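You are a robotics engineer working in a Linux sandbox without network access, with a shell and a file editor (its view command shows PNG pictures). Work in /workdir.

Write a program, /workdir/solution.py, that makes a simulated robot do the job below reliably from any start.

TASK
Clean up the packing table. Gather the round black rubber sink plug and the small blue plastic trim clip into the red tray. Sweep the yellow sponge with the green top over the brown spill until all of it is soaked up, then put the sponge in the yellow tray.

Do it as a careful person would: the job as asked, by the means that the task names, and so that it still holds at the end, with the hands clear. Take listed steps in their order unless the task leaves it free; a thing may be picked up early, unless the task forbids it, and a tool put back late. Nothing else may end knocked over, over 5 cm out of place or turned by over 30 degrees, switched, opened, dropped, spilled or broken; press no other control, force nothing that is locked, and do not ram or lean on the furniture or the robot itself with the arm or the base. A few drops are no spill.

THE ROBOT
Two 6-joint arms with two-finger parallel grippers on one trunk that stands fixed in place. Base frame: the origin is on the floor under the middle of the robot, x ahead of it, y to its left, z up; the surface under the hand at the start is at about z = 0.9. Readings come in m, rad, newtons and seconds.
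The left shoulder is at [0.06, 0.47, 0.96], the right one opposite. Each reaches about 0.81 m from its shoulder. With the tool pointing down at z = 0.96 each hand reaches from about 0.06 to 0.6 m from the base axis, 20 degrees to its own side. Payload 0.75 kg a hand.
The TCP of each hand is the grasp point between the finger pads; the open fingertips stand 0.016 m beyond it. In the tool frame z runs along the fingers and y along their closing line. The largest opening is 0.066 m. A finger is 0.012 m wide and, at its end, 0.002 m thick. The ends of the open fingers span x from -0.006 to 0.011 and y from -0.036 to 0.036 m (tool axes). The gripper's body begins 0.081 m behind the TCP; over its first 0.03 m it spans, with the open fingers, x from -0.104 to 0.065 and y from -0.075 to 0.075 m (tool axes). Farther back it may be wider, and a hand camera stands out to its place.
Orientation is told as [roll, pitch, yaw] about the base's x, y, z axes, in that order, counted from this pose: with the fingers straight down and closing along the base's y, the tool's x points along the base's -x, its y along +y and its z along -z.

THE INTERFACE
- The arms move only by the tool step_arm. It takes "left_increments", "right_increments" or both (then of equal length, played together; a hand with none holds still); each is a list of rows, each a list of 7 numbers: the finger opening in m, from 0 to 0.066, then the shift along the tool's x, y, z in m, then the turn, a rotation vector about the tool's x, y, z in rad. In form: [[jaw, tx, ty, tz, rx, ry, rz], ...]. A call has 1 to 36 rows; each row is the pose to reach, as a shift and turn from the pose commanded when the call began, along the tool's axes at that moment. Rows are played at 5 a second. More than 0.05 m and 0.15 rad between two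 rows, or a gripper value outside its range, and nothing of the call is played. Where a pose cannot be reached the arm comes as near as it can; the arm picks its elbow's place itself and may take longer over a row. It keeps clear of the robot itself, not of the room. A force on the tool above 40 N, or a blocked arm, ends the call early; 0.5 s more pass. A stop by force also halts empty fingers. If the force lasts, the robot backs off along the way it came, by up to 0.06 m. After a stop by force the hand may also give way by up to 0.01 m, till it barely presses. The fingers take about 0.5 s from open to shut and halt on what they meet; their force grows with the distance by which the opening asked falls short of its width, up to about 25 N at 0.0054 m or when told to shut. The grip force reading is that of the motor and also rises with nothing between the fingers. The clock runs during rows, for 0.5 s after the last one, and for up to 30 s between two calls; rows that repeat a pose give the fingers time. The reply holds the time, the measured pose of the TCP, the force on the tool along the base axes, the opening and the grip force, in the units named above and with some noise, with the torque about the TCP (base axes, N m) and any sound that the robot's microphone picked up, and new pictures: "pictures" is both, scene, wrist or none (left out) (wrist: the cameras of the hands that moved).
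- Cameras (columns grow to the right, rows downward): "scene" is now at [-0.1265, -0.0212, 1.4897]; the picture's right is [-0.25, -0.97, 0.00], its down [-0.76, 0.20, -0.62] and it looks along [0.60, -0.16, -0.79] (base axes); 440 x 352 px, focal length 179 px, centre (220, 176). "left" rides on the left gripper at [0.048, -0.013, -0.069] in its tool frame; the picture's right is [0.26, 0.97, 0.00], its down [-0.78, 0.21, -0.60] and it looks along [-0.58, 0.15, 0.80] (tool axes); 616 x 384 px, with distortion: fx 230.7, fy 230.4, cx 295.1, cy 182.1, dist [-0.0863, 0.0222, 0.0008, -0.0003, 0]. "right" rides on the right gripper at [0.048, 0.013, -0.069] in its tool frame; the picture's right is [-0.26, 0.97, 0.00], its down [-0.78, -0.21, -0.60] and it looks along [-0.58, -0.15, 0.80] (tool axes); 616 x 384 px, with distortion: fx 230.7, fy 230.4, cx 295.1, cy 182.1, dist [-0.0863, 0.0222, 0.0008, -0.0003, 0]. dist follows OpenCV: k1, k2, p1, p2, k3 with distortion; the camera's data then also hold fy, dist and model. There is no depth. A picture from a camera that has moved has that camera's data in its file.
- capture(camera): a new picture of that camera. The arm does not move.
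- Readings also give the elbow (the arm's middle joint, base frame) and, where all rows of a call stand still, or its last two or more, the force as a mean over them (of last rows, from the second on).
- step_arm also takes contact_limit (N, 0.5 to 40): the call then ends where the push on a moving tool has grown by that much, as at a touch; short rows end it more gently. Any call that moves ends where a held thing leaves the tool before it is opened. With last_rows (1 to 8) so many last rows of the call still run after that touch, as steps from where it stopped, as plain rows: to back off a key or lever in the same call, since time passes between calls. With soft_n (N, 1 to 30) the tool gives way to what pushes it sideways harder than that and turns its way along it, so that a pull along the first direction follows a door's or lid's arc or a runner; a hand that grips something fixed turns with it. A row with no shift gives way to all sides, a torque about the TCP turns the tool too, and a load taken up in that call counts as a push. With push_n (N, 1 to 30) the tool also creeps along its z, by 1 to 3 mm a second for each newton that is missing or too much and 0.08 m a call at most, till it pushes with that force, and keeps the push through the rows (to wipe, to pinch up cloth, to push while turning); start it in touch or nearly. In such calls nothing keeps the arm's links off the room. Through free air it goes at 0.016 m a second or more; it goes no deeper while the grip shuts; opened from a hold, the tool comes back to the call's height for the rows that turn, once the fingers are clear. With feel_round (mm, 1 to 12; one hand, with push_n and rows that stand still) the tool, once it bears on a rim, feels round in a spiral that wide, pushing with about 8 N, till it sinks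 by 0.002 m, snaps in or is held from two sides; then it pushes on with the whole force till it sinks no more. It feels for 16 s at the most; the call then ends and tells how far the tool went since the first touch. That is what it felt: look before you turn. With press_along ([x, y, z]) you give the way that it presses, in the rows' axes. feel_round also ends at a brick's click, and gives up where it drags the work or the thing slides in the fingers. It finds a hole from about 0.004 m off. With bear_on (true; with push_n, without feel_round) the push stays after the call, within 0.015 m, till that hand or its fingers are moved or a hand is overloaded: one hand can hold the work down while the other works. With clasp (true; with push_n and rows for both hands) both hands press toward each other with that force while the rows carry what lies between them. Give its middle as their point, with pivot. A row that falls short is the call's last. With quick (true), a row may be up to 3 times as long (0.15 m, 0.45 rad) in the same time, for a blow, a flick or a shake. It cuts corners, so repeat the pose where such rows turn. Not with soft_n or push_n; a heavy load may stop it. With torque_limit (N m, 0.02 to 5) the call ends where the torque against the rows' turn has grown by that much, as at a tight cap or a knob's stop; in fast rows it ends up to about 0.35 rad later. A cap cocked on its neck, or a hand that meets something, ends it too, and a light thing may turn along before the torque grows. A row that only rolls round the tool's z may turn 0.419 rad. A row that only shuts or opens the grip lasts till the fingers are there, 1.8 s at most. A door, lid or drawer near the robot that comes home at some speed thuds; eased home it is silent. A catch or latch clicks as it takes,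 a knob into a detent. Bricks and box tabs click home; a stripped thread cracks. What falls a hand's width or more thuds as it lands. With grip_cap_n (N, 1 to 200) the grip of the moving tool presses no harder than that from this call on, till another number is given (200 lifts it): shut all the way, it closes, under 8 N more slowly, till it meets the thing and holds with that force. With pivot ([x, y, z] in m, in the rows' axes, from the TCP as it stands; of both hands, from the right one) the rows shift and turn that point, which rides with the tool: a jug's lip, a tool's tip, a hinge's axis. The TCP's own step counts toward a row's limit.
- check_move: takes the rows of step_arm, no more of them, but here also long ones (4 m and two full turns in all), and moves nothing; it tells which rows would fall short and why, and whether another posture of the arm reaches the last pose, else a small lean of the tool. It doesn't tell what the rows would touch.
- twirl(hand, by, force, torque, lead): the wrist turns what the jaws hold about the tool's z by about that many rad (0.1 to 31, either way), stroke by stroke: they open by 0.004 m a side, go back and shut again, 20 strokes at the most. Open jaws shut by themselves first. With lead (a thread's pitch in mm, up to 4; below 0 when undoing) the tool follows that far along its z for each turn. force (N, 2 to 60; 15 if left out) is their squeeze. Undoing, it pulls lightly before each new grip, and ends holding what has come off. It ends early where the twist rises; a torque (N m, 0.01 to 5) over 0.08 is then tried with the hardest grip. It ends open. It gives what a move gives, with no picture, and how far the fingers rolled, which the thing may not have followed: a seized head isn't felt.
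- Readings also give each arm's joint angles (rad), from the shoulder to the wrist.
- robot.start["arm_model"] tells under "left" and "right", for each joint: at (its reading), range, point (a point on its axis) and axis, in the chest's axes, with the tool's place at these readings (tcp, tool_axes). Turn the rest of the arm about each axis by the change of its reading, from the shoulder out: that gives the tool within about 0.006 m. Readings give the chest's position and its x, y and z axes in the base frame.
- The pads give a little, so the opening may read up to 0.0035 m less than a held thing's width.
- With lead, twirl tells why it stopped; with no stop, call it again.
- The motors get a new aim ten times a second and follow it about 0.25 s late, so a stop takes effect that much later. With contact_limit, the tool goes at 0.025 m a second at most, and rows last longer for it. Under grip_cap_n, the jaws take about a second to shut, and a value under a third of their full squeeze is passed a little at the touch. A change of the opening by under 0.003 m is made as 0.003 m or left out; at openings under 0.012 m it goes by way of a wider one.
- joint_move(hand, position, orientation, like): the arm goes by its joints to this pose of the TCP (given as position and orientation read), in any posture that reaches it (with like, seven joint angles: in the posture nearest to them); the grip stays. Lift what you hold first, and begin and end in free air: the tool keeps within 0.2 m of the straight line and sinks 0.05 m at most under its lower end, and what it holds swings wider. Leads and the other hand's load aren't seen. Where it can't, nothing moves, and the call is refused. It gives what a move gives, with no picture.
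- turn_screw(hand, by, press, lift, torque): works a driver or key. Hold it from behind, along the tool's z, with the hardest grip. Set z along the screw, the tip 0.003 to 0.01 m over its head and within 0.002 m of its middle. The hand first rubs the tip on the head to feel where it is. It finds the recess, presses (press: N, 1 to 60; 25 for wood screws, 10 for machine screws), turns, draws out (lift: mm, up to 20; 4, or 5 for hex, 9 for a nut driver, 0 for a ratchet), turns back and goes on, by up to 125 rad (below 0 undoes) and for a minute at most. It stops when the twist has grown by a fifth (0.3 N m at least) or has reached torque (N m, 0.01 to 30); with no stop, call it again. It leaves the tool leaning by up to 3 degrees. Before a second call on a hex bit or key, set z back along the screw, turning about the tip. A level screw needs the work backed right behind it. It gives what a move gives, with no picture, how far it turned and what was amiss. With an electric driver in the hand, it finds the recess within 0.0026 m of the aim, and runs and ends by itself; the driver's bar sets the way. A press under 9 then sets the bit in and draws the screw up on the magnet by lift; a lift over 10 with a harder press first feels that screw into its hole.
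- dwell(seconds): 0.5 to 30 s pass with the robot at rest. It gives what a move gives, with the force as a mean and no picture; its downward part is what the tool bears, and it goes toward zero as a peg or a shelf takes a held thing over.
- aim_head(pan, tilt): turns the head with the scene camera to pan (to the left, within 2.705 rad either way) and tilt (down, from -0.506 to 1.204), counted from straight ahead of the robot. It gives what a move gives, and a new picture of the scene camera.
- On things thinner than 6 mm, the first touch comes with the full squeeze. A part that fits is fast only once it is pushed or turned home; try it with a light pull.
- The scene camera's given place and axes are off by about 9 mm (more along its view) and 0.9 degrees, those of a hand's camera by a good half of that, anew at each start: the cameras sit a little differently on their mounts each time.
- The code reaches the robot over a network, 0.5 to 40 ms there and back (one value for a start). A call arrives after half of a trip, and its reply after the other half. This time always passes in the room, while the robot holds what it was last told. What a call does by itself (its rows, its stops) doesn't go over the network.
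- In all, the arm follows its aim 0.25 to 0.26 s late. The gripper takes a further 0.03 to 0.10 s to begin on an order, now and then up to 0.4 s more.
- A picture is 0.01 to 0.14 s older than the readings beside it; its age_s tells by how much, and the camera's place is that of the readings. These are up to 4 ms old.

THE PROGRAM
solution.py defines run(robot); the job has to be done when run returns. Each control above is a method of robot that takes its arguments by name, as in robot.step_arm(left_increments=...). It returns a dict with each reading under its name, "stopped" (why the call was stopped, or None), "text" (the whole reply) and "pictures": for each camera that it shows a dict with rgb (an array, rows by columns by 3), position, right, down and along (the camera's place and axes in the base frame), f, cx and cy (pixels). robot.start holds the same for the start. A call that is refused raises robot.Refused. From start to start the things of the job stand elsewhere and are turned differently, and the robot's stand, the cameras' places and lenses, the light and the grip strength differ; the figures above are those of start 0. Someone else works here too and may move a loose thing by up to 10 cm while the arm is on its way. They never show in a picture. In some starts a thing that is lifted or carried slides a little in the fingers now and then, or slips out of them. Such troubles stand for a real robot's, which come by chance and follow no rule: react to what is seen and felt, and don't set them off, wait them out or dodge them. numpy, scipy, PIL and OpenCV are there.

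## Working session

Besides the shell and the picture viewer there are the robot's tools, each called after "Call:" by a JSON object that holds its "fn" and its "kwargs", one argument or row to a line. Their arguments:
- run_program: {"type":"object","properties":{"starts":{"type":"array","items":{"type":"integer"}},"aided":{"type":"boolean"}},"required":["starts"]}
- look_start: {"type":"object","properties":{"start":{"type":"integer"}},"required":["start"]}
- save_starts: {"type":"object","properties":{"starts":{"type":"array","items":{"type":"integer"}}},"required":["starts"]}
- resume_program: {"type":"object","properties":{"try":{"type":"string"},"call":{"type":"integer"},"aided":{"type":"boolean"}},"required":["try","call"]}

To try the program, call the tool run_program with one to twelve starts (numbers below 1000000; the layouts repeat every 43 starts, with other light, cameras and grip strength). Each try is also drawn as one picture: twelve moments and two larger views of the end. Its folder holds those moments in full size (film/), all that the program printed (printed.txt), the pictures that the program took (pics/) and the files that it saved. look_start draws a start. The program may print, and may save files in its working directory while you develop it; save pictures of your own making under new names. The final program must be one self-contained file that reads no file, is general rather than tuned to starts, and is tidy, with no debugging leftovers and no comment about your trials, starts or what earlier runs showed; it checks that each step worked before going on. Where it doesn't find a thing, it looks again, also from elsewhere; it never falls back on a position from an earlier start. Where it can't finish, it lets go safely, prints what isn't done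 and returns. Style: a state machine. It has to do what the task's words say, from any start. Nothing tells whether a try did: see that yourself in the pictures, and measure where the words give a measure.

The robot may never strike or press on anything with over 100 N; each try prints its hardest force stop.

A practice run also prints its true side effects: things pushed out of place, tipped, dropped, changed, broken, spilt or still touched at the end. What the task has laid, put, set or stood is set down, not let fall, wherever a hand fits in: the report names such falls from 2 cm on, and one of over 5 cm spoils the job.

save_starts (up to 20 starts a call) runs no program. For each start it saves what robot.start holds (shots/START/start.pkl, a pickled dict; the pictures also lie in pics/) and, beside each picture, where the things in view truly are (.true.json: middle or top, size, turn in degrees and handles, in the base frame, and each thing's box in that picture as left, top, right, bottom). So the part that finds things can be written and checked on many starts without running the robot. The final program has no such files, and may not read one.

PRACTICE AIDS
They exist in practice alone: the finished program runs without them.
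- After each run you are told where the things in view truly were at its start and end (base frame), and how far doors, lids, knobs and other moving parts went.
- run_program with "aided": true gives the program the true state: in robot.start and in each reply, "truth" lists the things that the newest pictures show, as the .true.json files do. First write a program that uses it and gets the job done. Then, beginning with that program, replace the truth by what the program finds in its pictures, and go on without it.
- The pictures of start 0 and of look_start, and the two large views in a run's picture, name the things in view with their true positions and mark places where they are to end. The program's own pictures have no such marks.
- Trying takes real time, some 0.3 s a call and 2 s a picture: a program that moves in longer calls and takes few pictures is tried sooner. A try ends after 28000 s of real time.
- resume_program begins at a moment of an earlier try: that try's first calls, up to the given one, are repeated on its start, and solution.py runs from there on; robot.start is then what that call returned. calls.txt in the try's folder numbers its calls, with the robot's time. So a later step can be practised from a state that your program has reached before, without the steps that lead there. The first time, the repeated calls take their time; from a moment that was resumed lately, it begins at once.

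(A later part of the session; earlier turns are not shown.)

```bash
cd /workdir && cat src/a_geometry.py src/b_seeing.py
```

```text
"""Clean up the packing table.

A state machine gathers the sink plug and the trim clip into the red tray, wipes up the spill with the sponge
and lays the sponge in the yellow tray. Things are found by fitting their outlines to the pictures.

A pose is [x, y, z, yaw, lean, roll] of the TCP; a place is [x, y, yaw] of a thing on the table.
"""
import itertools
import math
import re
from collections import Counter
from dataclasses import dataclass
from enum import Enum, auto

import cv2
import numpy as np
from scipy.ndimage import map_coordinates
from scipy.optimize import least_squares
from scipy.spatial.transform import Rotation

TABLE = 0.9
OPEN = 0.066
PUSHING = 0.035
TIP = 0.016
WALL = 0.003
SAG = 0.03
SPONGE_CARRY = 0.07 + SAG
STAIN_GRID = 0.002
GRIP_HEIGHT = 0.012
GREEN_FROM = 0.026
SPONGE_SQUEEZE = 0.046
LEAST_SLACK, AMPLE_SLACK = 0.008, 0.035
CALIBRATIONS = 5
COARSE = (0.04, 0.04, 0.005)
FINE = (0.015, 0.015, 0.003)
UP = np.array([0.0, 0.0, 1.0])
DOWN = np.diag([-1.0, 1.0, -1.0])
X, Y, Z, YAW, LEAN, ROLL = range(6)


# ---------------------------------------------------------------- geometry

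def rot(vector):
    return cv2.Rodrigues(np.asarray(vector, float))[0]


def wrap(angle, period=2 * math.pi):
    return (angle + period / 2) % period - period / 2


def placed(points, place):
    return points @ rot(UP * place[2]).T + [place[X], place[Y], TABLE]


def heading(angle):
    return np.array([math.cos(angle), math.sin(angle)])


def distance(a, b):
    return math.hypot(a[X] - b[X], a[Y] - b[Y])


def in_frame(points, place):
    """The points' x and y along and across a place."""
    return (np.asarray(points)[..., :2] - place[:2]) @ rot(UP * place[2])[:2, :2]


def tool_axes(pose):
    angles = np.asarray(pose)[..., [ROLL, LEAN, YAW]] * [1, -1, 1]
    return Rotation.from_euler("xyz", angles).as_matrix() @ DOWN


def pointing(xy, height, yaw, lean=0.0, back=0.0):
    """The pose that puts the fingertips so high over xy, drawn back along the fingers by `back`."""
    tips = np.array([xy[X], xy[Y], TABLE + height])
    return np.r_[tips - (TIP + back) * np.r_[heading(yaw) * math.sin(lean), -math.cos(lean)], yaw, lean, 0.0]


def shifted(pose, up=0.0, ahead=0.0, left=0.0):
    step = ahead * heading(pose[YAW]) + left * heading(pose[YAW] + math.pi / 2)
    return pose + [*step, up, 0, 0, 0]


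def drawn_back(pose, back):
    return pose - np.r_[back * tool_axes(pose)[:, Z], 0, 0, 0]


def hull(points):
    return points[cv2.convexHull(points.astype(np.float32), returnPoints=False)[:, 0]]


def outside(points, polygon):
    """How far each point lies outside a convex polygon; negative inside."""
    edge = np.roll(polygon, -1, 0) - polygon
    normal = np.c_[edge[:, 1], -edge[:, 0]] / (np.linalg.norm(edge, axis=1)[:, None] + 1e-12)
    return (points @ normal.T - (polygon * normal).sum(1)).max(1)


def overlap(a, b):
    a, b = (1000 * a).astype(np.float32), (1000 * b).astype(np.float32)
    common = cv2.intersectConvexConvex(a, b)[0]
    return common / max(cv2.contourArea(a) + cv2.contourArea(b) - common, 1e-6)


def centroid(polygon):
    m = cv2.moments((1000 * polygon).astype(np.float32))
    return np.array([m["m10"], m["m01"]]) / (1000 * m["m00"]) if m["m00"] else polygon.mean(0)


# ---------------------------------------------------------------- the things

def slab(length, width, radius, heights):
    arc = np.linspace(0, math.pi / 2, 5)
    corner = np.c_[length / 2 - radius * (1 - np.cos(arc)), width / 2 - radius * (1 - np.sin(arc))]
    ring = np.vstack([corner * signs for signs in ((1, 1), (-1, 1), (-1, -1), (1, -1))])
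    return np.vstack([np.c_[ring, np.full(len(ring), z)] for z in heights])


def rings(*sections):
    arc = np.linspace(0, 2 * math.pi, 24, endpoint=False)
    return np.vstack([np.c_[r * np.cos(arc), r * np.sin(arc), np.full(24, z)] for r, z in sections])


def toppled(points, angle, shift):
    return points @ rot([0, angle, 0]).T + shift


@dataclass(frozen=True, eq=False)
class Thing:
    """A thing's convex parts that show its colour, the turn after which it looks the same, and its shape when upset."""
    name: str
    colour: str
    parts: tuple
    period: float
    upset: "Thing" = None

    @property
    def size(self):
        """Half the length, half the width and the height."""
        return np.abs(np.vstack(self.parts)).max(0)

    def placed(self, place):
        return [placed(part, place) for part in self.parts]

    def gap(self, points, place, hollow=False):
        """How far points are from the thing, or from its walls where they are to go inside it."""
        aside = (np.abs(in_frame(points, place)) - self.size[:2]).max(-1)
        return np.maximum(-aside - WALL if hollow else aside, points[..., Z] - TABLE - self.size[Z])

    def holds(self, place, other):
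        return bool((np.abs(in_frame(other, place)) < self.size[:2] - WALL).all())


DISC = rings((0.021, 0.0), (0.0235, 0.009), (0.0235, 0.011))
HEAD_AND_STEM = rings((0.0097, 0.0), (0.0097, 0.002)), rings((0.004, 0.002), (0.0043, 0.0175), (0.001, 0.021))
UPSET_PLUG = Thing("sink plug", "dark", (toppled(DISC, 2.57, [-0.004, 0, 0.0215]),), 2 * math.pi)
UPSET_CLIP = Thing("trim clip", "blue", HEAD_AND_STEM, 0.0)
PLUG = Thing("sink plug", "dark", (DISC,), 0.0, UPSET_PLUG)
CLIP = Thing("trim clip", "blue", tuple(toppled(p, 1.91, [-0.0085, 0, 0.0098]) for p in HEAD_AND_STEM), 2 * math.pi, UPSET_CLIP)
SPONGE = Thing("sponge", "green", (slab(0.095, 0.065, 0.008, (GREEN_FROM, 0.032)),), math.pi)
RED_TRAY = Thing("red tray", "red", (slab(0.11, 0.11, 0.004, (0.0, 0.04)),), math.pi / 2)
YELLOW_TRAY = Thing("yellow tray", "yellow", (slab(0.12, 0.12, 0.004, (0.0, 0.03)),), math.pi / 2)
CARTON = Thing("brake pad box", "red", (slab(0.16, 0.09, 0.001, (0.0, 0.075)),), math.pi)
CARTON_END = Thing("end of the brake pad box", "red", (slab(0.002, 0.09, 0.0005, (0.0, 0.075)),), math.pi)


# ---------------------------------------------------------------- seeing

class View:
    """One picture, scaled so that the table is white, with its camera."""

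    def __init__(self, picture):
        self.position = np.array(picture["position"], float)
        self.pivot = self.position
        self.axes = np.column_stack([picture["right"], picture["down"], picture["along"]])
        self.f = picture["f"]
        self.lens = np.array([[self.f, 0, picture["cx"]], [0, picture.get("fy", self.f), picture["cy"]], [0, 0, 1]])
        self.dist = np.array(picture.get("dist", np.zeros(5)), float)
        rgb = np.asarray(picture["rgb"], np.float32)
        sample = rgb[::4, ::4].reshape(-1, 3)
        pale = sample[sample.min(1) >= 0.65 * sample.max(1)]
        white = np.median(pale[pale.max(1) >= np.percentile(pale.max(1), 70)], 0)
        self.image = cv2.GaussianBlur(rgb, (0, 0), 0.6) / np.maximum(white, 1)
        self.glare = rgb[..., :2].min(2) >= 250
        self.fingers = np.zeros(rgb.shape[:2], bool)

    def mask(self, colour):
        r, g, b = cv2.split(self.image)
        high = self.image.max(2)
        if colour == "red":
            found = (r - np.maximum(g, b) > 0.25 * r) & (r > 0.2) & (g - b < 0.3 * (r - b))
            found = cv2.morphologyEx(found.astype(np.uint8), cv2.MORPH_OPEN, np.ones((3, 3))) > 0
        elif colour == "green":
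            found = (g - np.maximum(r, b) > 0.02 + 0.05 * g) & (g > 0.12)
        elif colour == "yellow":
            found = (np.minimum(r, g) - b > 0.3 * high) & (high > 0.35) & (g > 0.7 * r) & (g < 1.15 * r)
        elif colour == "foam":
            found = (np.minimum(r, g) - b > 0.1 * high) & (high > 0.35) & (g > 0.8 * r) & (g < 1.15 * r)
        elif colour == "blue":
            found = (b - r > 0.07 + 0.1 * b) & (b > 1.08 * g)
        else:
            found = (high < 0.55) & (high - self.image.min(2) < 0.13)
        return found & ~self.fingers

    def flat(self, pixels):
        """Pixels as points on the ideal picture plane at distance 1."""
        pixels = np.asarray(pixels, float).reshape(-1, 1, 2)
        return cv2.undistortPointsIter(pixels, self.lens, self.dist, None, None, (3, 20, 1e-7))[:, 0]

    def rays(self, pixels):
        flat = self.flat(pixels)
        return np.c_[flat, np.ones(len(flat))] @ self.axes.T

    def on_table(self, pixels, height=0.0):
        rays = self.rays(pixels)
        reach = (TABLE + height - self.position[Z]) / np.minimum(rays[:, Z], -1e-3)
        return self.position[:2] + rays[:, :2] * reach[:, None]

    def project(self, points, error=(0.0, 0.0, 0.0)):
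        """Points on the ideal picture plane, given the camera's error: tilt about x, tilt about y, height."""
        tilt = rot([error[X], error[Y], 0])
        position = self.pivot + tilt @ (self.position - self.pivot) + UP * error[Z]
        seen = (points - position) @ (tilt @ self.axes)
        return seen[:, :2] / np.maximum(seen[:, 2:], 1e-3)

    def silhouette(self, points, error=(0.0, 0.0, 0.0)):
        return hull(self.project(points, error))

    def sample(self, layer, flat, missing=0.0):
        """What a layer of the picture holds at points of the ideal picture plane."""
        rays = np.c_[np.clip(flat, -3, 3), np.ones(len(flat))]
        pixels = cv2.projectPoints(rays, np.zeros(3), np.zeros(3), self.lens, self.dist)[0][:, 0]
        return map_coordinates(layer.astype(np.float32), pixels.T[::-1], order=1, cval=missing)

    def blobs(self, colour):
        contours, links = cv2.findContours(self.mask(colour).astype(np.uint8), cv2.RETR_CCOMP, cv2.CHAIN_APPROX_NONE)
        return [c[:, 0] for k, c in enumerate(contours) if links[0, k, 3] < 0 and len(c) >= 4]

    def edge(self, contour, convex):
        """A blob's outline to a fraction of a pixel, without the stretches where something hides it."""
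        tangent = (np.roll(contour, -2, 0) - np.roll(contour, 2, 0)).astype(float)
        normal = np.c_[-tangent[:, 1], tangent[:, 0]] / (np.linalg.norm(tangent, axis=1)[:, None] + 1e-9)
        across = contour[:, None] + np.linspace(-3, 4, 15)[None, :, None] * normal[:, None]
        where = [across[..., 1], across[..., 0]]
        colour = np.stack([map_coordinates(c, where, order=1, mode="nearest") for c in cv2.split(self.image)], -1)
        inner, outer = colour[:, :2].mean(1), colour[:, -2:].mean(1)
        step = inner - outer
        share = np.einsum("ijk,ik->ij", colour - outer[:, None], step) / ((step ** 2).sum(1)[:, None] + 1e-9)
        points = contour + normal * (np.clip(share, 0, 1).sum(1) * 0.5 - 3.25)[:, None]
        good = (outer.max(1) > 0.4) & (np.abs(step).max(1) > 0.15)
        good &= map_coordinates(self.fingers.astype(float), where, order=0, cval=1.0).max(1) == 0
        if convex:
            border = cv2.convexHull(contour)
            good &= np.array([cv2.pointPolygonTest(border, (float(u), float(v)), True) < 2 for u, v in contour])
        return points[good]


@dataclass
class Blob:
    place: np.ndarray
    match: float
    contour: np.ndarray


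@dataclass
class Fit:
    shape: Thing
    place: np.ndarray
    error: np.ndarray
    misfit: float


def in_work_area(xy):
    return 0.15 < xy[X] < 0.80 and abs(xy[Y]) < 0.6


def candidates(view, thing):
    """The blobs of the thing's colour, best first by how well they match its outline at their distance."""
    middle = np.vstack(thing.parts)[:, Z].mean()
    found = []
    for contour in view.blobs(thing.colour):
        border = hull((contour[:, None] + [[-0.5, 0], [0.5, 0], [0, -0.5], [0, 0.5]]).reshape(-1, 2))
        xy = view.on_table(centroid(border), middle)[0]
        shape = view.flat(border)
        extent = np.ptp(shape, axis=0).max() / np.ptp(view.project(np.vstack(thing.placed([*xy, 0]))), axis=0).max()
        if not (in_work_area(xy) and 0.25 < extent < 3):
            continue
        filled = (cv2.contourArea(contour) + len(contour) / 2) / cv2.contourArea(border.astype(np.float32))
        best = Blob(np.r_[xy, 0], 0.0, contour)
        for yaw in np.arange(0, max(thing.period, 0.1), math.pi / 18):
            model = view.silhouette(np.vstack(thing.placed([*xy, yaw])))
            match = min(1.0, filled / 0.7) * overlap(shape, model + centroid(shape) - centroid(model))
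            if match > best.match:
                best = Blob(np.r_[xy, yaw], match, contour)
        found.append(best)
    return sorted(found, key=lambda blob: -blob.match)


def fit_outline(view, thing, points, start, doubt):
    """Fits the thing's place, and the camera's error within its doubt, to points of an outline."""
    def misfit(x):
        return view.f * np.min([outside(points, view.silhouette(part, x[3:])) for part in thing.placed(x)], 0)

    def cost(x):
        off = misfit(x)
        robust = np.sign(off) * np.sqrt(2 * np.log1p(off ** 2 / 2))
        return np.r_[robust * math.sqrt(min(1.0, 30 / len(points))) / 0.6, x[3:] / doubt, x[2] - start[2]]

    scale = [0.002, 0.002, 0.05, 0.01, 0.01, 0.002]
    x = least_squares(cost, np.r_[start, 0, 0, 0], x_scale=scale, max_nfev=40).x
    return Fit(thing, x[:3], x[3:], float(np.percentile(np.abs(misfit(x)), 65)))


def inner_points(view, thing, place, error=(0.0, 0.0, 0.0)):
    shapes = [view.silhouette(part, error) for part in thing.placed(place)]
    low, high = np.vstack(shapes).min(0), np.vstack(shapes).max(0)
    grid = low + (high - low) * np.mgrid[0:1:30j, 0:1:30j].reshape(2, -1).T
    return grid[np.min([outside(grid, shape) for shape in shapes], 0) <= 0]


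def support(view, thing, fit):
    """The shares of a fitted thing's silhouette that show its colour, and that show something else."""
    points = inner_points(view, thing, fit.place, fit.error)
    if len(points) == 0:
        return 0.0, 1.0
    coloured = view.mask(thing.colour)
    legible = coloured | ~view.glare
    other = legible & ~coloured & ~view.fingers & (view.image.max(2) > 0.4)
    total = max(view.sample(legible, points).sum(), 0.5 * len(points))
    return view.sample(coloured, points).sum() / total, view.sample(other, points).sum() / total


def measure(view, thing, doubt, near=None, within=0.16):
    """The best fit of the thing in a picture, or None where nothing there bears it out."""
    blobs = [b for b in candidates(view, thing) if b.match > 0.12 and (near is None or distance(b.place, near) < within)]
    for blob in blobs[:3]:
        points = view.edge(blob.contour, len(thing.parts) == 1)
        if len(points) < 12:
            continue
        turns = np.arange(0, max(thing.period, 0.1), min(thing.period, math.pi) / 3 or 1.0)
        starts = [blob.place + [0, 0, turn] for turn in turns] + ([] if near is None else [np.array(near)])
        fit = min((fit_outline(view, thing, view.flat(points), start, doubt) for start in starts), key=lambda f: f.misfit)
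        shown, belied = support(view, thing, fit)
        dbg('    fit', thing.name, fit.place, 'err', np.degrees(fit.error[:2]).round(1), round(fit.error[2], 4), 'match %.2f misfit %.2f shown %.2f belied %.2f' % (blob.match, fit.misfit, shown, belied))
        allowed = 0.7 + 0.0005 * view.f / np.linalg.norm(view.position - [*fit.place[:2], TABLE])
        if fit.misfit < allowed and shown > 0.35 and belied < 0.4 and (np.abs(fit.error) < 4 * np.array(doubt) + 0.01).all():
            return fit
    return thing.upset and measure(view, thing.upset, doubt, near, within)


def refine_carton(view, place):
    """The carton's place by its red end and bands, where the picture shows enough of them."""
    points = inner_points(view, CARTON, place)
    for contour in sorted(view.blobs("red"), key=len, reverse=True)[:3]:
        edge = view.edge(contour, convex=True)
        if len(edge) > 100 and (outside(points, hull(view.flat(contour))) < 0).mean() > 0.1:
            fit = fit_outline(view, CARTON, view.flat(edge), place, (0.003, 0.003, 0.001))
            dbg('    carton', place, fit.place, round(fit.misfit, 2))
            if fit.misfit < 1.0 and distance(fit.place, place) < 0.05:
                return fit.place
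    return place


def stains(view, centre, radius, level, places):
    """The brown patches of table round a centre, each as its table points and the area that has the spill's full colour."""
    steps = np.arange(-radius, radius, STAIN_GRID)
    grid = np.stack(np.meshgrid(steps, steps, indexing="ij"), -1).reshape(-1, 2) + centre[:2]
    flat = view.project(np.c_[grid, np.full(len(grid), TABLE)])
    strong = (view.image.min(2) < 0.45 * view.image.max(2)) | (view.image.max(2) < 0.55) | view.mask("red")
    bare = view.sample(cv2.dilate(strong.astype(np.uint8), np.ones((5, 5))), flat, missing=1.0) < 0.5
    for thing in {YELLOW_TRAY, SPONGE} & set(places):
        box = slab(*(2 * thing.size[:2] + 0.025), 0.01, (0.0, thing.size[Z]))
        bare &= outside(flat, view.silhouette(placed(box, places[thing]))) > 0
    if not bare.any():
        return []
    r, g, b = (view.sample(layer, flat) for layer in cv2.split(view.image))
    tint = (r - b) / np.maximum(r, 0.1) - 0.4 * (1 - r)  # A shadow is brown too, but only as far as it is dark.
    tint -= max(np.median(tint[bare]), 0.0)
    hue = (g - b) / np.maximum(r - b, 0.01)
    found = bare & (tint > level) & (hue > 0.45) & (hue < 0.9)
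    full = (tint > 0.23) & (hue < 0.82)
    count, labels = cv2.connectedComponents(found.reshape(len(steps), -1).astype(np.uint8))
    patches = [np.flatnonzero(labels == k) for k in range(1, count)]
    return [(grid[patch], full[patch].sum() * STAIN_GRID ** 2) for patch in patches if len(patch) >= 4]


def find_spill(view, centre, radius, places):
    """The spill as table points, or None. A glint may split it into several patches."""
    patches = [(points, full) for points, full in stains(view, centre, radius, 0.16, places)
               if full > 0.00004 and np.ptp(points, axis=0).max() < 0.16]
    main, most = max(patches, key=lambda patch: patch[1], default=(None, 0.0))
    if most < 0.001:
        return None
    return np.vstack([points for points, _ in patches if distance(points.mean(0), main.mean(0)) < 0.06])


def remains_of(view, spill, places):
    """What is still brown where the spill was, as table points."""
    border = hull(spill)
    patches = [points for points, full in stains(view, spill.mean(0), 0.1, 0.1, places)
               if outside(points, border).min() < (0.04 if full > 0.00004 else 0.005)]
    return np.vstack([np.empty((0, 2)), *patches])


@dataclass
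class Lie:
    """How the sponge lies: the middle of its top, and the top's normal."""
    top: np.ndarray
    normal: np.ndarray

    def level(self, tilt):
        return self.normal[Z] > math.cos(tilt) and self.top[Z] < TABLE + SPONGE.size[Z] + 0.018

    def lifted_from(self, resting):
        raised = self.top[Z] - resting.top[Z]
        return raised > 0.008 or (raised > 0.001 and np.linalg.norm(self.normal - resting.normal) > 0.09)


def sponge_lie(view, near):
    """The lie of the sponge near a place, however it leans, or None."""
    view.pivot = np.r_[near[:2], TABLE + SPONGE.size[Z]]
    fit = measure(view, SPONGE, (0.2, 0.2, 0.015), near)
    if fit is None:
        return None
    tilt = rot([fit.error[X], fit.error[Y], 0])
    lie = Lie(view.pivot + tilt.T @ [*(fit.place[:2] - near[:2]), -fit.error[Z]], tilt.T @ UP)
    dbg('    lie', lie.top, lie.normal[:2], 'tilt %.1f' % math.degrees(math.acos(lie.normal[Z])))
    return lie


def rough_lie(view, near):
    """The lie of a steeply leaning or standing sponge near a place, by matching its pad and its foam, or None."""
    best, lie = 0.55, None
    for (length, width), tilt in itertools.product(((0.065, 0.095), (0.095, 0.065)), (0.0, 0.45, 0.75, math.pi / 2)):
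        height = length / 2 * math.sin(tilt) + SPONGE.size[Z] * math.cos(tilt)
        grid = np.c_[near[:2] + 0.002 * np.mgrid[-90:91, -90:91].reshape(2, -1).T, np.full(181 ** 2, TABLE + height)]
        green = view.sample(view.mask("green"), view.project(grid)) > 0.5
        if green.sum() < 50:
            continue
        grid = grid[np.abs(grid - np.median(grid[green], 0)).max(1) < 0.08]
        grid = grid[view.sample(view.fingers, view.project(grid), missing=1.0) < 0.5]
        flat = view.project(grid)
        green, yellow = (view.sample(view.mask(colour), flat) > 0.5 for colour in ("green", "foam"))
        layers = [slab(length, width, 0.008, np.array(z) - SPONGE.size[Z]) for z in ((GREEN_FROM, SPONGE.size[Z]), (0, GREEN_FROM))]
        for yaw in np.arange(0, 2 * math.pi, math.pi / 36) if green.any() else ():
            turn, top = rot(UP * yaw) @ rot([0, tilt, 0]), grid[green].mean(0)
            for _ in range(3):
                pad, foam = (outside(flat, view.silhouette(layer @ turn.T + top)) < 0 for layer in layers)
                pad, foam = (pad, foam & ~pad) if turn[:, Z] @ (view.position - top) > 0 else (pad & ~foam, foam)
                top = top + grid[green].mean(0) - grid[pad].mean(0) if pad.any() else top
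            match = ((pad & green).sum() + (foam & yellow).sum() / 2) / ((pad | green).sum() + foam.sum() / 2)
            if match > best:
                best, lie = match, Lie(top, turn[:, Z])
    dbg('    rough', lie, round(best, 2))
    return lie
```

```bash
cd /workdir && cat src/c_arm.py src/d_planning.py
```

```text
# ---------------------------------------------------------------- one arm

class Setback(Exception):
    """A step did not work out."""


class Hand:
    """One arm with its camera. Poses are corrected by what the pictures tell of the readings' errors."""

    def __init__(self, robot, side):
        self.robot, self.side, self.jaw = robot, side, OPEN
        model = robot.start["arm_model"][side]
        joints = np.array(model["point"]) + robot.start["chest position"]
        self.shoulder = joints[1]
        self.upper_arm = np.linalg.norm(joints[3] - joints[1])
        self.forearm = np.linalg.norm(joints[5] - joints[3])
        self.length = np.linalg.norm(np.array(model["tcp"]) - model["point"][5])
        self.twist, self.rise = np.eye(3), 0.0
        self.mount, self.calibrations, self.backdrop = np.zeros(3), 0, 0.0
        self.load, self.places, self.shapes = None, {}, {}
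        self.read(robot.start)
        self.sent = self.reading
        self.look()

    def read(self, reply):
        axes = Rotation.from_euler("xyz", reply[self.side + "_orientation"]).as_matrix() @ DOWN
        self.reading = (np.array(reply[self.side + "_position"], float), axes)
        self.force = np.array(reply.get(self.side + "_mean force", reply[self.side + "_force"]))
        self.width = reply[self.side + "_grip_width"]
        self.squeeze = reply[self.side + "_finger_force"]
        self.picture = (reply.get("pictures") or {}).get(self.side)

    def bearing(self, xy):
        return math.atan2(xy[Y] - self.shoulder[Y], xy[X] - self.shoulder[X])

    def to_pose(self, position, axes):
        roll, pitch, yaw = Rotation.from_matrix(self.twist @ axes @ DOWN).as_euler("xyz")
        bearing = self.bearing(position)
        return np.r_[position + UP * self.rise, bearing + wrap(yaw - bearing), -pitch, roll]

    def from_pose(self, pose):
        return pose[..., :3] - UP * self.rise, self.twist.T @ tool_axes(pose)

    @property
    def pose(self):
        return self.to_pose(*self.reading)

    @property
    def tips(self):
        return drawn_back(self.pose, -TIP)[:3]

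    @property
    def aim(self):
        return self.to_pose(*self.sent)

    def slack(self, poses):
        """For each pose, the arm's length to spare, up to what is ample; negative where the wrist can't bend so."""
        position, axes = self.from_pose(poses)
        wrist = position - self.length * axes[..., Z] - self.shoulder
        span = np.linalg.norm(wrist, axis=1)
        bearing = np.arctan2(wrist[:, Y], wrist[:, X])
        elbow = (span ** 2 + self.forearm ** 2 - self.upper_arm ** 2) / (2 * span * self.forearm)
        slope = np.arcsin(wrist[:, Z] / span) - np.arccos(np.clip(elbow, -1, 1))
        forearm = np.c_[np.cos(bearing) * np.cos(slope), np.sin(bearing) * np.cos(slope), np.sin(slope)]
        bends = (span > 0.2) & ((forearm * axes[..., Z]).sum(1) > math.cos(2.15)) & (np.abs(poses[:, YAW] - bearing) < 2.7)
        return np.where(bends, np.minimum(self.upper_arm + self.forearm - span, AMPLE_SLACK), -1.0)

    def within_reach(self, pose, enough=AMPLE_SLACK):
        """The pose with the fingers tilted away from the shoulder by as little as leaves the arm enough slack."""
        aside = self.bearing(pose) - pose[YAW]
        tilts = np.arange(0, max(0.9 - pose[LEAN], 0.05), 0.01)
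        poses = pose + np.outer(tilts, [0, 0, 0, 0, math.cos(aside), math.sin(aside)])
        return poses[np.argmax(np.minimum(self.slack(poses), enough))]

    def above(self, xy, back):
        """A pose from which the camera has xy in full view, with the fingertips so far from it."""
        yaw = self.bearing(xy)
        poses = np.array([pointing(xy[:2] - 0.1 * back * heading(yaw), 0, yaw, lean, back) for lean in np.arange(0, 1.0, 0.02)])
        slack = self.slack(poses)
        if slack.max() < LEAST_SLACK:
            raise Setback("it lies out of reach")
        return poses[np.argmax(slack)]

    def holding(self):
        if self.load is SPONGE:
            return self.squeeze > 1.5
        return self.load is not None and self.width > 0.003

    def move(self, *waypoints, jaw=None, stride=0.03, rest=1, look=False, **options):
        """Goes straight from waypoint to waypoint. Raises a Setback when blocked or when the load is lost."""
        self.jaw = self.jaw if jaw is None else float(np.clip(jaw, 0, OPEN))
        path = [self.aim]
        for goal in waypoints:
            change = goal - path[-1]
            count = math.ceil(max(np.linalg.norm(change[:3]), 0.23 * np.abs(change[3:]).sum(), stride) / stride)
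            path += list(np.linspace(path[-1], goal, count + 1)[1:])
        path = path[1:] + [path[-1]] * rest
        for first in range(0, len(path), 36):
            origin, axes = self.sent
            part = [self.from_pose(pose) for pose in path[first:first + 36]]
            rows = [[self.jaw, *(axes.T @ (p - origin)), *Rotation.from_matrix(axes.T @ a).as_rotvec()] for p, a in part]
            pictures = "wrist" if look and first + 36 >= len(path) else "none"
            reply = self.robot.step_arm(**{self.side + "_increments": np.array(rows).tolist()}, pictures=pictures, **options)
            self.read(reply)
            stopped = reply["stopped"] or ("out of reach" if "out of reach" in reply["text"] else "")
            self.sent = self.reading if stopped else part[-1]
            if self.load and not self.holding():
                raise Setback(f"the {self.load.name} slipped out of the fingers")
            false_alarm = re.search(r"row (\d+).*held thing", stopped)
            if false_alarm and waypoints:
                return self.move(*path[first + int(false_alarm[1]):], stride=stride, look=look)
            if stopped and waypoints:
                raise Setback(f"the {self.side} arm was stopped on its way")

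    def nudge(self, goal, **options):
        """Moves by what the readings lack of the goal, which makes up for the soft joints."""
        self.move(self.aim + goal - self.pose, **options)

    def settle(self, goal):
        for _ in range(4):
            self.nudge(goal)
            if np.abs(goal - self.pose)[:3].max() < 0.002:
                return

    def creep(self, tips):
        """Goes slowly up or down, without the jump of a joint that has stuck, till the fingertips are at this z."""
        way = np.sign(tips - self.tips[Z])
        for _ in range(20):
            if way * (tips - self.tips[Z]) < 0.001:
                return
            self.move(self.within_reach(shifted(self.aim, up=0.005 * way)), stride=0.002)

    def travel(self, goal, height=0.1 + SAG, **options):
        """Goes to a pose with the TCP at least so high over the table on the way."""
        start, end = (shifted(pose, up=max(0.0, TABLE + height - pose[Z])) for pose in (self.aim, goal))
        count = 2 + int(distance(start, end) / 0.06 + abs(end[YAW] - start[YAW]) / 0.5)
        route = [self.within_reach(pose) for pose in np.linspace(start, end, count)]
        self.move(*route, self.within_reach(goal), **options)

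    def rise_by(self, height, **options):
        pressing = max(0.0, self.pose[Z] - self.aim[Z])
        self.move(self.within_reach(shifted(self.aim, up=height + pressing)), **options)

    def lower(self, goal, beyond=0.008):
        """Comes down to a pose, or a little beyond, till the hand meets something. Gives the height left over."""
        enough = self.slack(goal[None])[0]
        for _ in range(20):
            before = self.pose[Z]
            left = before - goal[Z]
            if left < 0.001 - beyond:
                break
            step = float(np.clip(left - 0.004, 0.004, 0.01))
            if left > 0.008:
                self.nudge(self.within_reach(shifted(goal, up=left - step), enough), rest=2)
            else:
                self.move(shifted(self.aim, up=-step), rest=2)
            if before - self.pose[Z] < 0.6 * step and self.force[Z] > 9:
                self.move(shifted(self.aim, up=min((self.force[Z] - 7) / 2300, 0.008)))
                break
        dbg('    lowered, off', self.pose - goal)
        return self.pose[Z] - goal[Z]

    def release(self, opening=OPEN):
        self.load = None
        self.move(jaw=opening, rest=3)

    def shift_jaw(self, opening, still):
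        """Changes the opening while the left (1) or the right (-1) finger stays where it is."""
        for jaw in np.linspace(self.jaw, opening, 5)[1:]:
            self.move(shifted(self.aim, left=still * (self.jaw - jaw) / 2), jaw=jaw)

    def look(self):
        if self.picture is None:
            self.move(look=True)
        view = View(self.picture)
        position, axes = self.reading
        if self.width > OPEN - 0.001:
            if self.calibrations < CALIBRATIONS:
                self.backdrop = np.maximum(self.backdrop, view.image.max(2))
                self.calibrate(view)
            view.fingers = cv2.dilate((self.backdrop < 0.55).astype(np.uint8), np.ones((3, 3))) > 0
        view.pivot = position + UP * self.rise
        view.position = view.pivot + self.twist @ (view.position - position + axes @ self.mount)
        view.axes = self.twist @ view.axes
        return view

    def calibrate(self, view):
        """Finds where the camera sits on the hand from the corners of the two open fingertips."""
        position, axes = self.reading
        dark = cv2.resize(self.backdrop, None, fx=4, fy=4) < 0.55
        corners = []
        for inward, left in ((1, 95), (-1, 295)):
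            window = dark[4 * 60:4 * 220, 4 * left:4 * (left + 200)].astype(np.uint8)
            count, labels, stats, _ = cv2.connectedComponentsWithStats(window)
            if count < 2:
                return
            v, u = np.nonzero(labels == 1 + np.argmax(stats[1:, cv2.CC_STAT_AREA]))
            sideways = 1.0 if (inward == 1) == (self.side == "left") else 0.2
            k = np.argmax(inward * sideways * u - v)
            corners.append([(u[k] - 1.5) / 4 + left, (v[k] - 1.5) / 4 + 60])
        rays = view.rays(corners) @ axes
        pair = np.column_stack([-rays[0], rays[1]])
        depths = np.linalg.lstsq(pair, [0, OPEN, 0], rcond=None)[0]
        mount = np.array([0.006, 0.0, TIP]) - depths @ rays / 2 - axes.T @ (view.position - position)
        if np.linalg.norm(pair @ depths - [0, OPEN, 0]) < 0.0015 and np.linalg.norm(mount) < 0.028:
            self.mount = mount
            self.calibrations += 1
        dbg('    calibrate', self.side, self.calibrations, mount, np.linalg.norm(pair @ depths - [0, OPEN, 0]).round(4))

    def see(self, thing, near, doubt=FINE):
        """The thing's place in the hand's picture, or None. What the fit tells of the hand's errors is kept."""
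        fit = measure(self.look(), thing, doubt, near)
        if fit is None:
            return None
        self.twist = rot([fit.error[X], fit.error[Y], 0]) @ self.twist
        self.rise += fit.error[Z]
        self.places[thing], self.shapes[thing] = fit.place, fit.shape
        dbg('    see', thing.name, 'UPSET' * (fit.shape is not thing), fit.place, 'twist', np.degrees(cv2.Rodrigues(self.twist)[0].ravel()).round(1), 'rise %.4f' % self.rise)
        return fit.place

    def confirm(self, thing, within=0.012):
        """Measures a thing anew. Raises a Setback unless it is still where it was."""
        before = self.places[thing]
        place = self.see(thing, before)
        if place is None or distance(place, before) > within:
            raise Setback(f"the {thing.name} is not where it was")
        return place

    def sponge_ahead(self, level):
        """How far ahead of the fingertips the sponge's middle is. `level` is a pose in which it lay on the table."""
        view, pose = self.look(), self.pose
        turn = tool_axes(level) @ tool_axes(pose).T
        view.position, view.axes = level[:3] + turn @ (view.position - pose[:3]), turn @ view.axes
        rows, columns = np.nonzero(view.mask("green"))
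        top = view.on_table(np.c_[columns, rows], GREEN_FROM) if len(rows) else np.empty((0, 2))
        points = in_frame(top, drawn_back(level, -TIP)[[X, Y, YAW]])
        along = points[(np.abs(points[:, Y]) < 0.015) & (np.abs(points[:, X]) < 0.1), X]
        if len(along) < 200:
            raise Setback("the sponge is not between the fingers")
        dbg('    ahead', np.percentile(along, 0.5) + SPONGE.size[X], np.percentile(along, 99.5) - SPONGE.size[X])
        return float(np.percentile(along, 0.5) + SPONGE.size[X])

    @property
    def obstacles(self):
        return {thing: self.places[thing] for thing in (RED_TRAY, YELLOW_TRAY, CARTON) if thing in self.places}


# ---------------------------------------------------------------- choosing poses

def hand_outline(opening):
    """Points on the fingers and on the gripper's body, in the tool's axes."""
    fingers = [[x, side * (opening / 2 + thick), TIP - s] for s in np.arange(0, 0.085, 0.005) for side in (1, -1)
               for x in (-0.006 - 0.28 * s, 0, 0.006 + 0.3 * s) for thick in (0, min(0.002 + 0.55 * s, 0.04))]
    body = itertools.product(np.linspace(-0.104, 0.065, 7), np.linspace(-0.075, 0.075, 7), [-0.081])
    camera = itertools.product((0.047, 0.073), (-0.028, 0, 0.028), [-0.065])
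    return np.array(fingers), np.array([*body, *camera])


def carried(poses, points):
    return poses[:, None, :3] + np.einsum("nij,pj->npi", tool_axes(poses), points)


def clearance(poses, opening, obstacles, tray=None):
    """For each pose, the room round the hand. The fingers are to go inside `tray`, one of the obstacles."""
    fingers, body = (carried(poses, points) for points in hand_outline(opening))
    gaps = [body[..., Z].min(1) - TABLE]
    for thing, place in obstacles.items():
        gaps += [thing.gap(fingers, place, thing is tray).min(1), thing.gap(body, place).min(1)]
    return np.min(gaps, 0)


def choose(slack, room, cost, ample=0.012):
    """The index of the option that is easiest to reach and has the most room, up to what is ample, for its cost."""
    if slack.max() < LEAST_SLACK:
        raise Setback("it lies out of reach")
    worth = 0.5 * slack + np.minimum(room, ample) + 2 * np.minimum(room, 0) - cost
    best = int(np.argmax(np.where(slack >= LEAST_SLACK, worth, -np.inf)))
    dbg('    choose: slack %.4f room %.4f cost %.4f' % (slack[best], room[best], cost[best]))
    return best


def plan_pick(hand, shape, place, opening, obstacles):
    """The pose for pinching a small part, with the fingertips on the table."""
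    bearing = hand.bearing(place)
    if not shape.period:
        yaws = [(bearing + turn, 0.002 * abs(turn)) for turn in np.linspace(-1.75, 1.75, 15)]
    else:
        yaws = [(bearing + wrap(place[2] + quarter * math.pi / 2 + skew - bearing), 0.012 * abs(skew) + 0.01 * (quarter % 2))
                for quarter in range(4) for skew in (-0.4, -0.2, 0, 0.2, 0.4)]
        yaws = [(yaw, cost + 0.001 * abs(yaw - bearing)) for yaw, cost in yaws]
    poses, costs, waist = [], [], 0.014 if shape is UPSET_PLUG else 0.008
    for (yaw, cost), lean, short in itertools.product(yaws, np.arange(-0.2, 0.9, 0.025), (0, 0.006)):
        ahead = waist * math.tan(lean) - 0.006 * math.sin(lean) * abs(math.tan(lean)) - short
        poses.append(pointing(place[:2] + ahead * heading(yaw), 0.006 * abs(math.sin(lean)), yaw, lean))
        costs.append(cost + 0.01 * abs(lean) + short)
    poses = np.array(poses)
    return poses[choose(hand.slack(poses), clearance(poses, opening, obstacles), np.array(costs))]


def plan_set_down(hand, part, grip, opening, tray, obstacles, neighbour):
    """The pose for setting a part on the red tray's floor, to one side, clear of the part that is there."""
    bearing = hand.bearing(tray)
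    steps = np.linspace(-0.032, 0.032, 9)
    spots = tray[:2] + np.array(list(itertools.product(steps, steps))) @ rot(UP * tray[2])[:2, :2].T
    yaws = bearing + wrap(tray[2] - bearing, math.pi / 8) + np.arange(-4, 5) * math.pi / 8
    leans = np.arange(0, 0.9, 0.08)
    options = np.array([[*spot, *rest] for spot, *rest in itertools.product(spots, yaws, leans, (0.0, 0.008))])
    xy, (yaw, lean, drop) = options[:, :2], options[:, 2:].T
    radius = part.size[:2].max()
    height = WALL + drop + np.maximum(0.006 * np.sin(lean), radius * np.abs(np.sin(lean - grip[LEAN])))
    poses = np.array([pointing(*option) for option in zip(xy, height, yaw, lean)])
    slack = hand.slack(poses + [0, 0, 0.03, 0, 0, 0])
    room = np.full(len(poses), -1.0)
    room[slack > 0] = clearance(poses[slack > 0], opening, obstacles, RED_TRAY)
    room = np.minimum(room, RED_TRAY.size[X] - WALL - radius - np.abs(in_frame(xy, tray)).max(1))
    cost = 0.004 * np.abs(lean - grip[LEAN]) + 0.0005 * np.abs(yaw - bearing) + 0.5 * drop + 0.2 * height
    if neighbour is None:
        cost -= 0.35 * np.linalg.norm(xy - tray[:2], axis=1)
    else:
        cost -= 0.35 * np.minimum(np.linalg.norm(xy - neighbour[:2], axis=1), 0.045)
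    return poses[choose(slack, room, cost, ample=0.005)]


def beside_sponge(place, yaw, lean, along):
    """A pose on the ramp that leads the fingers down on either side of the sponge, so far along it from its middle."""
    height = max(0.02 - 0.8 * (along + 0.05), GRIP_HEIGHT) + 0.006 * math.sin(lean)
    return shifted(pointing(place, height, yaw + wrap(place[2] - yaw, math.pi), lean), ahead=along)


def plan_slide(hand, place, wanted_lean, obstacles):
    """The yaw and lean for sliding the open fingers over an end of the sponge, the lean to grip it, and the room."""
    bearing = hand.bearing(place)
    options = [(bearing + wrap(place[2] + turn - bearing), min(lean, most), lean)
               for turn in (0, math.pi) for lean in np.arange(0, 0.66, 0.05) for most in (0.0, 0.1, 0.2, 0.4, 0.6)]
    poses = np.array([beside_sponge(place, yaw, lean, along) for yaw, first, last in options
                      for along, lean in ((-0.1, first), (-0.07, first), (-0.04, first), (-0.01, first), (0.0, last))])
    slack = hand.slack(poses).reshape(len(options), -1).min(1)
    room = clearance(poses, OPEN, obstacles).reshape(len(options), -1).min(1)
    cost = [0.02 * abs(last - wanted_lean) + 0.01 * abs(first - 0.2) + 0.002 * abs(yaw - bearing)
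            for yaw, first, last in options]
    best = choose(slack, room, np.array(cost))
    return *options[best], room[best]


def plan_wipe(hand, spill, grip, ahead, obstacles, nearness):
    """Strokes side by side that take the sponge over every point of the spill, each as its two end poses."""
    centre, plans, covers = spill.mean(0), [], []
    half = np.array([SPONGE.size[X] - 0.004, SPONGE_SQUEEZE / 2 + 0.002])
    rim = slab(2 * half[X], 2 * half[Y], 0.008, [0.0])[:, :2]
    rim = np.vstack([rim, (rim * [1, 0]), (rim * [0, 1])])
    for yaw in hand.bearing(centre) + np.linspace(-1.6, 1.6, 17):
        points = in_frame(spill, np.r_[centre, yaw])
        low, high = points.min(0), points.max(0)
        reach = max((high[Y] - low[Y]) / 2 - 0.005, 0.015)
        alongs = np.arange(min(low[X], high[X] - 0.06), high[X] - 0.005, 0.003)
        strokes, cover = [], np.full(len(points), -1.0)
        for left in (low[Y] + high[Y]) / 2 + np.linspace(-reach, reach, 5):
            poses = np.array([shifted(np.r_[centre, grip[Z], yaw, grip[LEAN], grip[ROLL]], ahead=along - ahead, left=left)
                              for along in alongs])
            free = (hand.slack(poses) > LEAST_SLACK) & (clearance(poses, SPONGE_SQUEEZE, obstacles) > 0.004 - nearness)
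            turn = rot(UP * yaw)[:2, :2]
            edges = poses[:, None, :2] + (rim + [ahead, 0]) @ turn.T
            edges = np.concatenate([edges, np.full((*edges.shape[:2], 1), TABLE)], -1)
            for thing, place in obstacles.items():
                free &= thing.gap(edges, place).min(1) > 0.008 - nearness
            if free.any():
                first = int(np.argmax(free))
                last = first + int(np.argmin(np.r_[free[first:], False])) - 1
                strokes.append((poses[first], poses[last]))
                inside = np.c_[points[:, X] - alongs[first] + half[X], alongs[last] + half[X] - points[:, X],
                               half[Y] - np.abs(points[:, Y] - left)]
                cover = np.maximum(cover, inside.min(1))
        plans.append(strokes)
        covers.append(min(cover.min(), 0.015) + 0.001 * len(strokes))
    best = choose(np.array([AMPLE_SLACK * bool(strokes) for strokes in plans]), np.zeros(len(plans)),
                  0.001 * np.abs(np.linspace(-1.6, 1.6, 17)) - covers)
    return plans[best]


def plan_aside(hand, spill, grip, obstacles):
    """A pose that holds the sponge out of the other hand's view of the spill, and away from the carton."""
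    turns = np.linspace(-0.6, 1.0, 9)
    spots = [spill + 0.17 * heading(turn - math.pi / 2) for turn in turns]
    poses = np.array([[*spot, TABLE + SPONGE_CARRY, hand.bearing(spot), *grip[LEAN:]] for spot in spots])
    room = np.full(len(poses), 0.03)
    if CARTON in obstacles:
        room = CARTON.gap(np.c_[spots, np.full(len(spots), TABLE)], obstacles[CARTON]) - 0.07
    slack = hand.slack(np.array([hand.within_reach(pose) for pose in poses]))
    return poses[choose(slack, room, 0.01 * np.abs(turns), ample=0.02)]


def plan_stow(hand, grip, ahead, tray):
    """The pose in which the held sponge meets the yellow tray's floor, and the one in which it has come to lie flat."""
    bearing = hand.bearing(tray)
    rim = slab(2 * SPONGE.size[X], 2 * SPONGE.size[Y], 0.008, [0.0])[:, :2]
    below = drawn_back(grip, -TIP)[Z] - TABLE
    touching, flat, rooms, costs = [], [], [], []
    for yaw in bearing + wrap(tray[2] - bearing, math.pi / 24) + np.arange(-10, 11) * math.pi / 24:
        edge = in_frame(tray[:2] + rim @ rot(UP * yaw)[:2, :2].T, tray)
        for tilt in np.arange(-0.3, 0.7, 0.025):
            end = -math.copysign(SPONGE.size[X], tilt)
            low_edge = rot(UP * tilt)[:2, :2] @ [ahead + end, -below]
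            pose = pointing(tray[:2] - (ahead + 0.003) * heading(yaw), WALL + below, yaw, grip[LEAN] + tilt)
            flat.append(pose)
            touching.append(shifted(pose, up=-low_edge[1] - below, ahead=0.6 * (ahead + end - low_edge[0])))
            rooms.append(YELLOW_TRAY.size[X] - WALL - np.abs(edge).max())
            costs.append(0.015 * abs(tilt) + 0.0005 * abs(yaw - bearing))
    flat = np.array(flat)
    room = np.minimum(rooms, clearance(flat, OPEN, {YELLOW_TRAY: tray}, YELLOW_TRAY))
    best = choose(hand.slack(flat + [0, 0, 0.01, 0, 0, 0]), room, np.array(costs))
    return touching[best], flat[best]


def plan_push(hand, place, obstacles, front):
    """The pose beside the sponge, and the step from it, that push the sponge to where the open fingers have room."""
    bearing = hand.bearing(place)
    poses, steps, costs = [], [], []
    for quarter, skew, length in itertools.product(range(4), (-0.5, 0, 0.5), (0.045, 0.09)):
        side = place[2] + quarter * math.pi / 2
        goal = place - [*(length * heading(side + skew)), 0]
        gap = min(thing.gap(np.vstack(SPONGE.placed(goal)), at).min() for thing, at in obstacles.items())
        if gap < 0.005 or goal[X] < min(place[X] - 0.01, front) or distance(goal, hand.shoulder) > 0.6:
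            continue
        gain = min(plan_slide(hand, goal, 0.2, obstacles)[-1], 0.012)
        for turn, lean, apart in itertools.product((0, math.pi), np.arange(-0.4, 0.51, 0.1), (0.014, 0.009, 0.004)):
            overhang = max(0.0, 0.02 * lean * math.cos(turn))
            spot = place[:2] + (SPONGE.size[quarter % 2] + apart + overhang) * heading(side)
            poses.append(pointing(spot, 0.014, bearing + wrap(side + turn - bearing), lean))
            steps.append(np.r_[-(length + 0.006) * heading(side + skew), 0, 0, 0, 0])
            awkward = 0.002 * abs(lean) + 0.001 * abs(poses[-1][YAW] - bearing) + 0.008 * abs(skew)
            costs.append(awkward + 0.05 * length - 0.5 * (gain + apart))
    if not poses:
        raise Setback("the sponge is hemmed in")
    poses = np.array(poses)
    best = choose(hand.slack(poses), clearance(poses, PUSHING, obstacles), np.array(costs), ample=0.006)
    return poses[best], steps[best]


def plan_level(hand, bottom, way, height, obstacles):
    """Poses that lead the fingertips, at least so high, from behind an upset sponge to the middle of its bottom."""
    bearing = hand.bearing(bottom)
    options = list(itertools.product(np.linspace(-0.9, 0.9, 7), (0, math.pi), np.arange(-0.3, 0.91, 0.1), (0, 0.01)))
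    paths = np.array([[pointing(bottom[:2] - back * heading(way + skew), height + extra,
                                bearing + wrap(way + skew + turn - bearing), lean)
                       for back in np.linspace(0.075, 0.005, 8)] for skew, turn, lean, extra in options])
    slack = hand.slack(paths.reshape(-1, 6)).reshape(len(paths), -1).min(1)
    room = clearance(paths.reshape(-1, 6), PUSHING, obstacles).reshape(len(paths), -1).min(1)
    cost = [0.015 * skew ** 2 + 0.003 * abs(lean) + 0.2 * extra for skew, _, lean, extra in options]
    return paths[choose(slack, room, cost + 0.001 * np.abs(paths[:, 0, YAW] - bearing), ample=0.008)]
```

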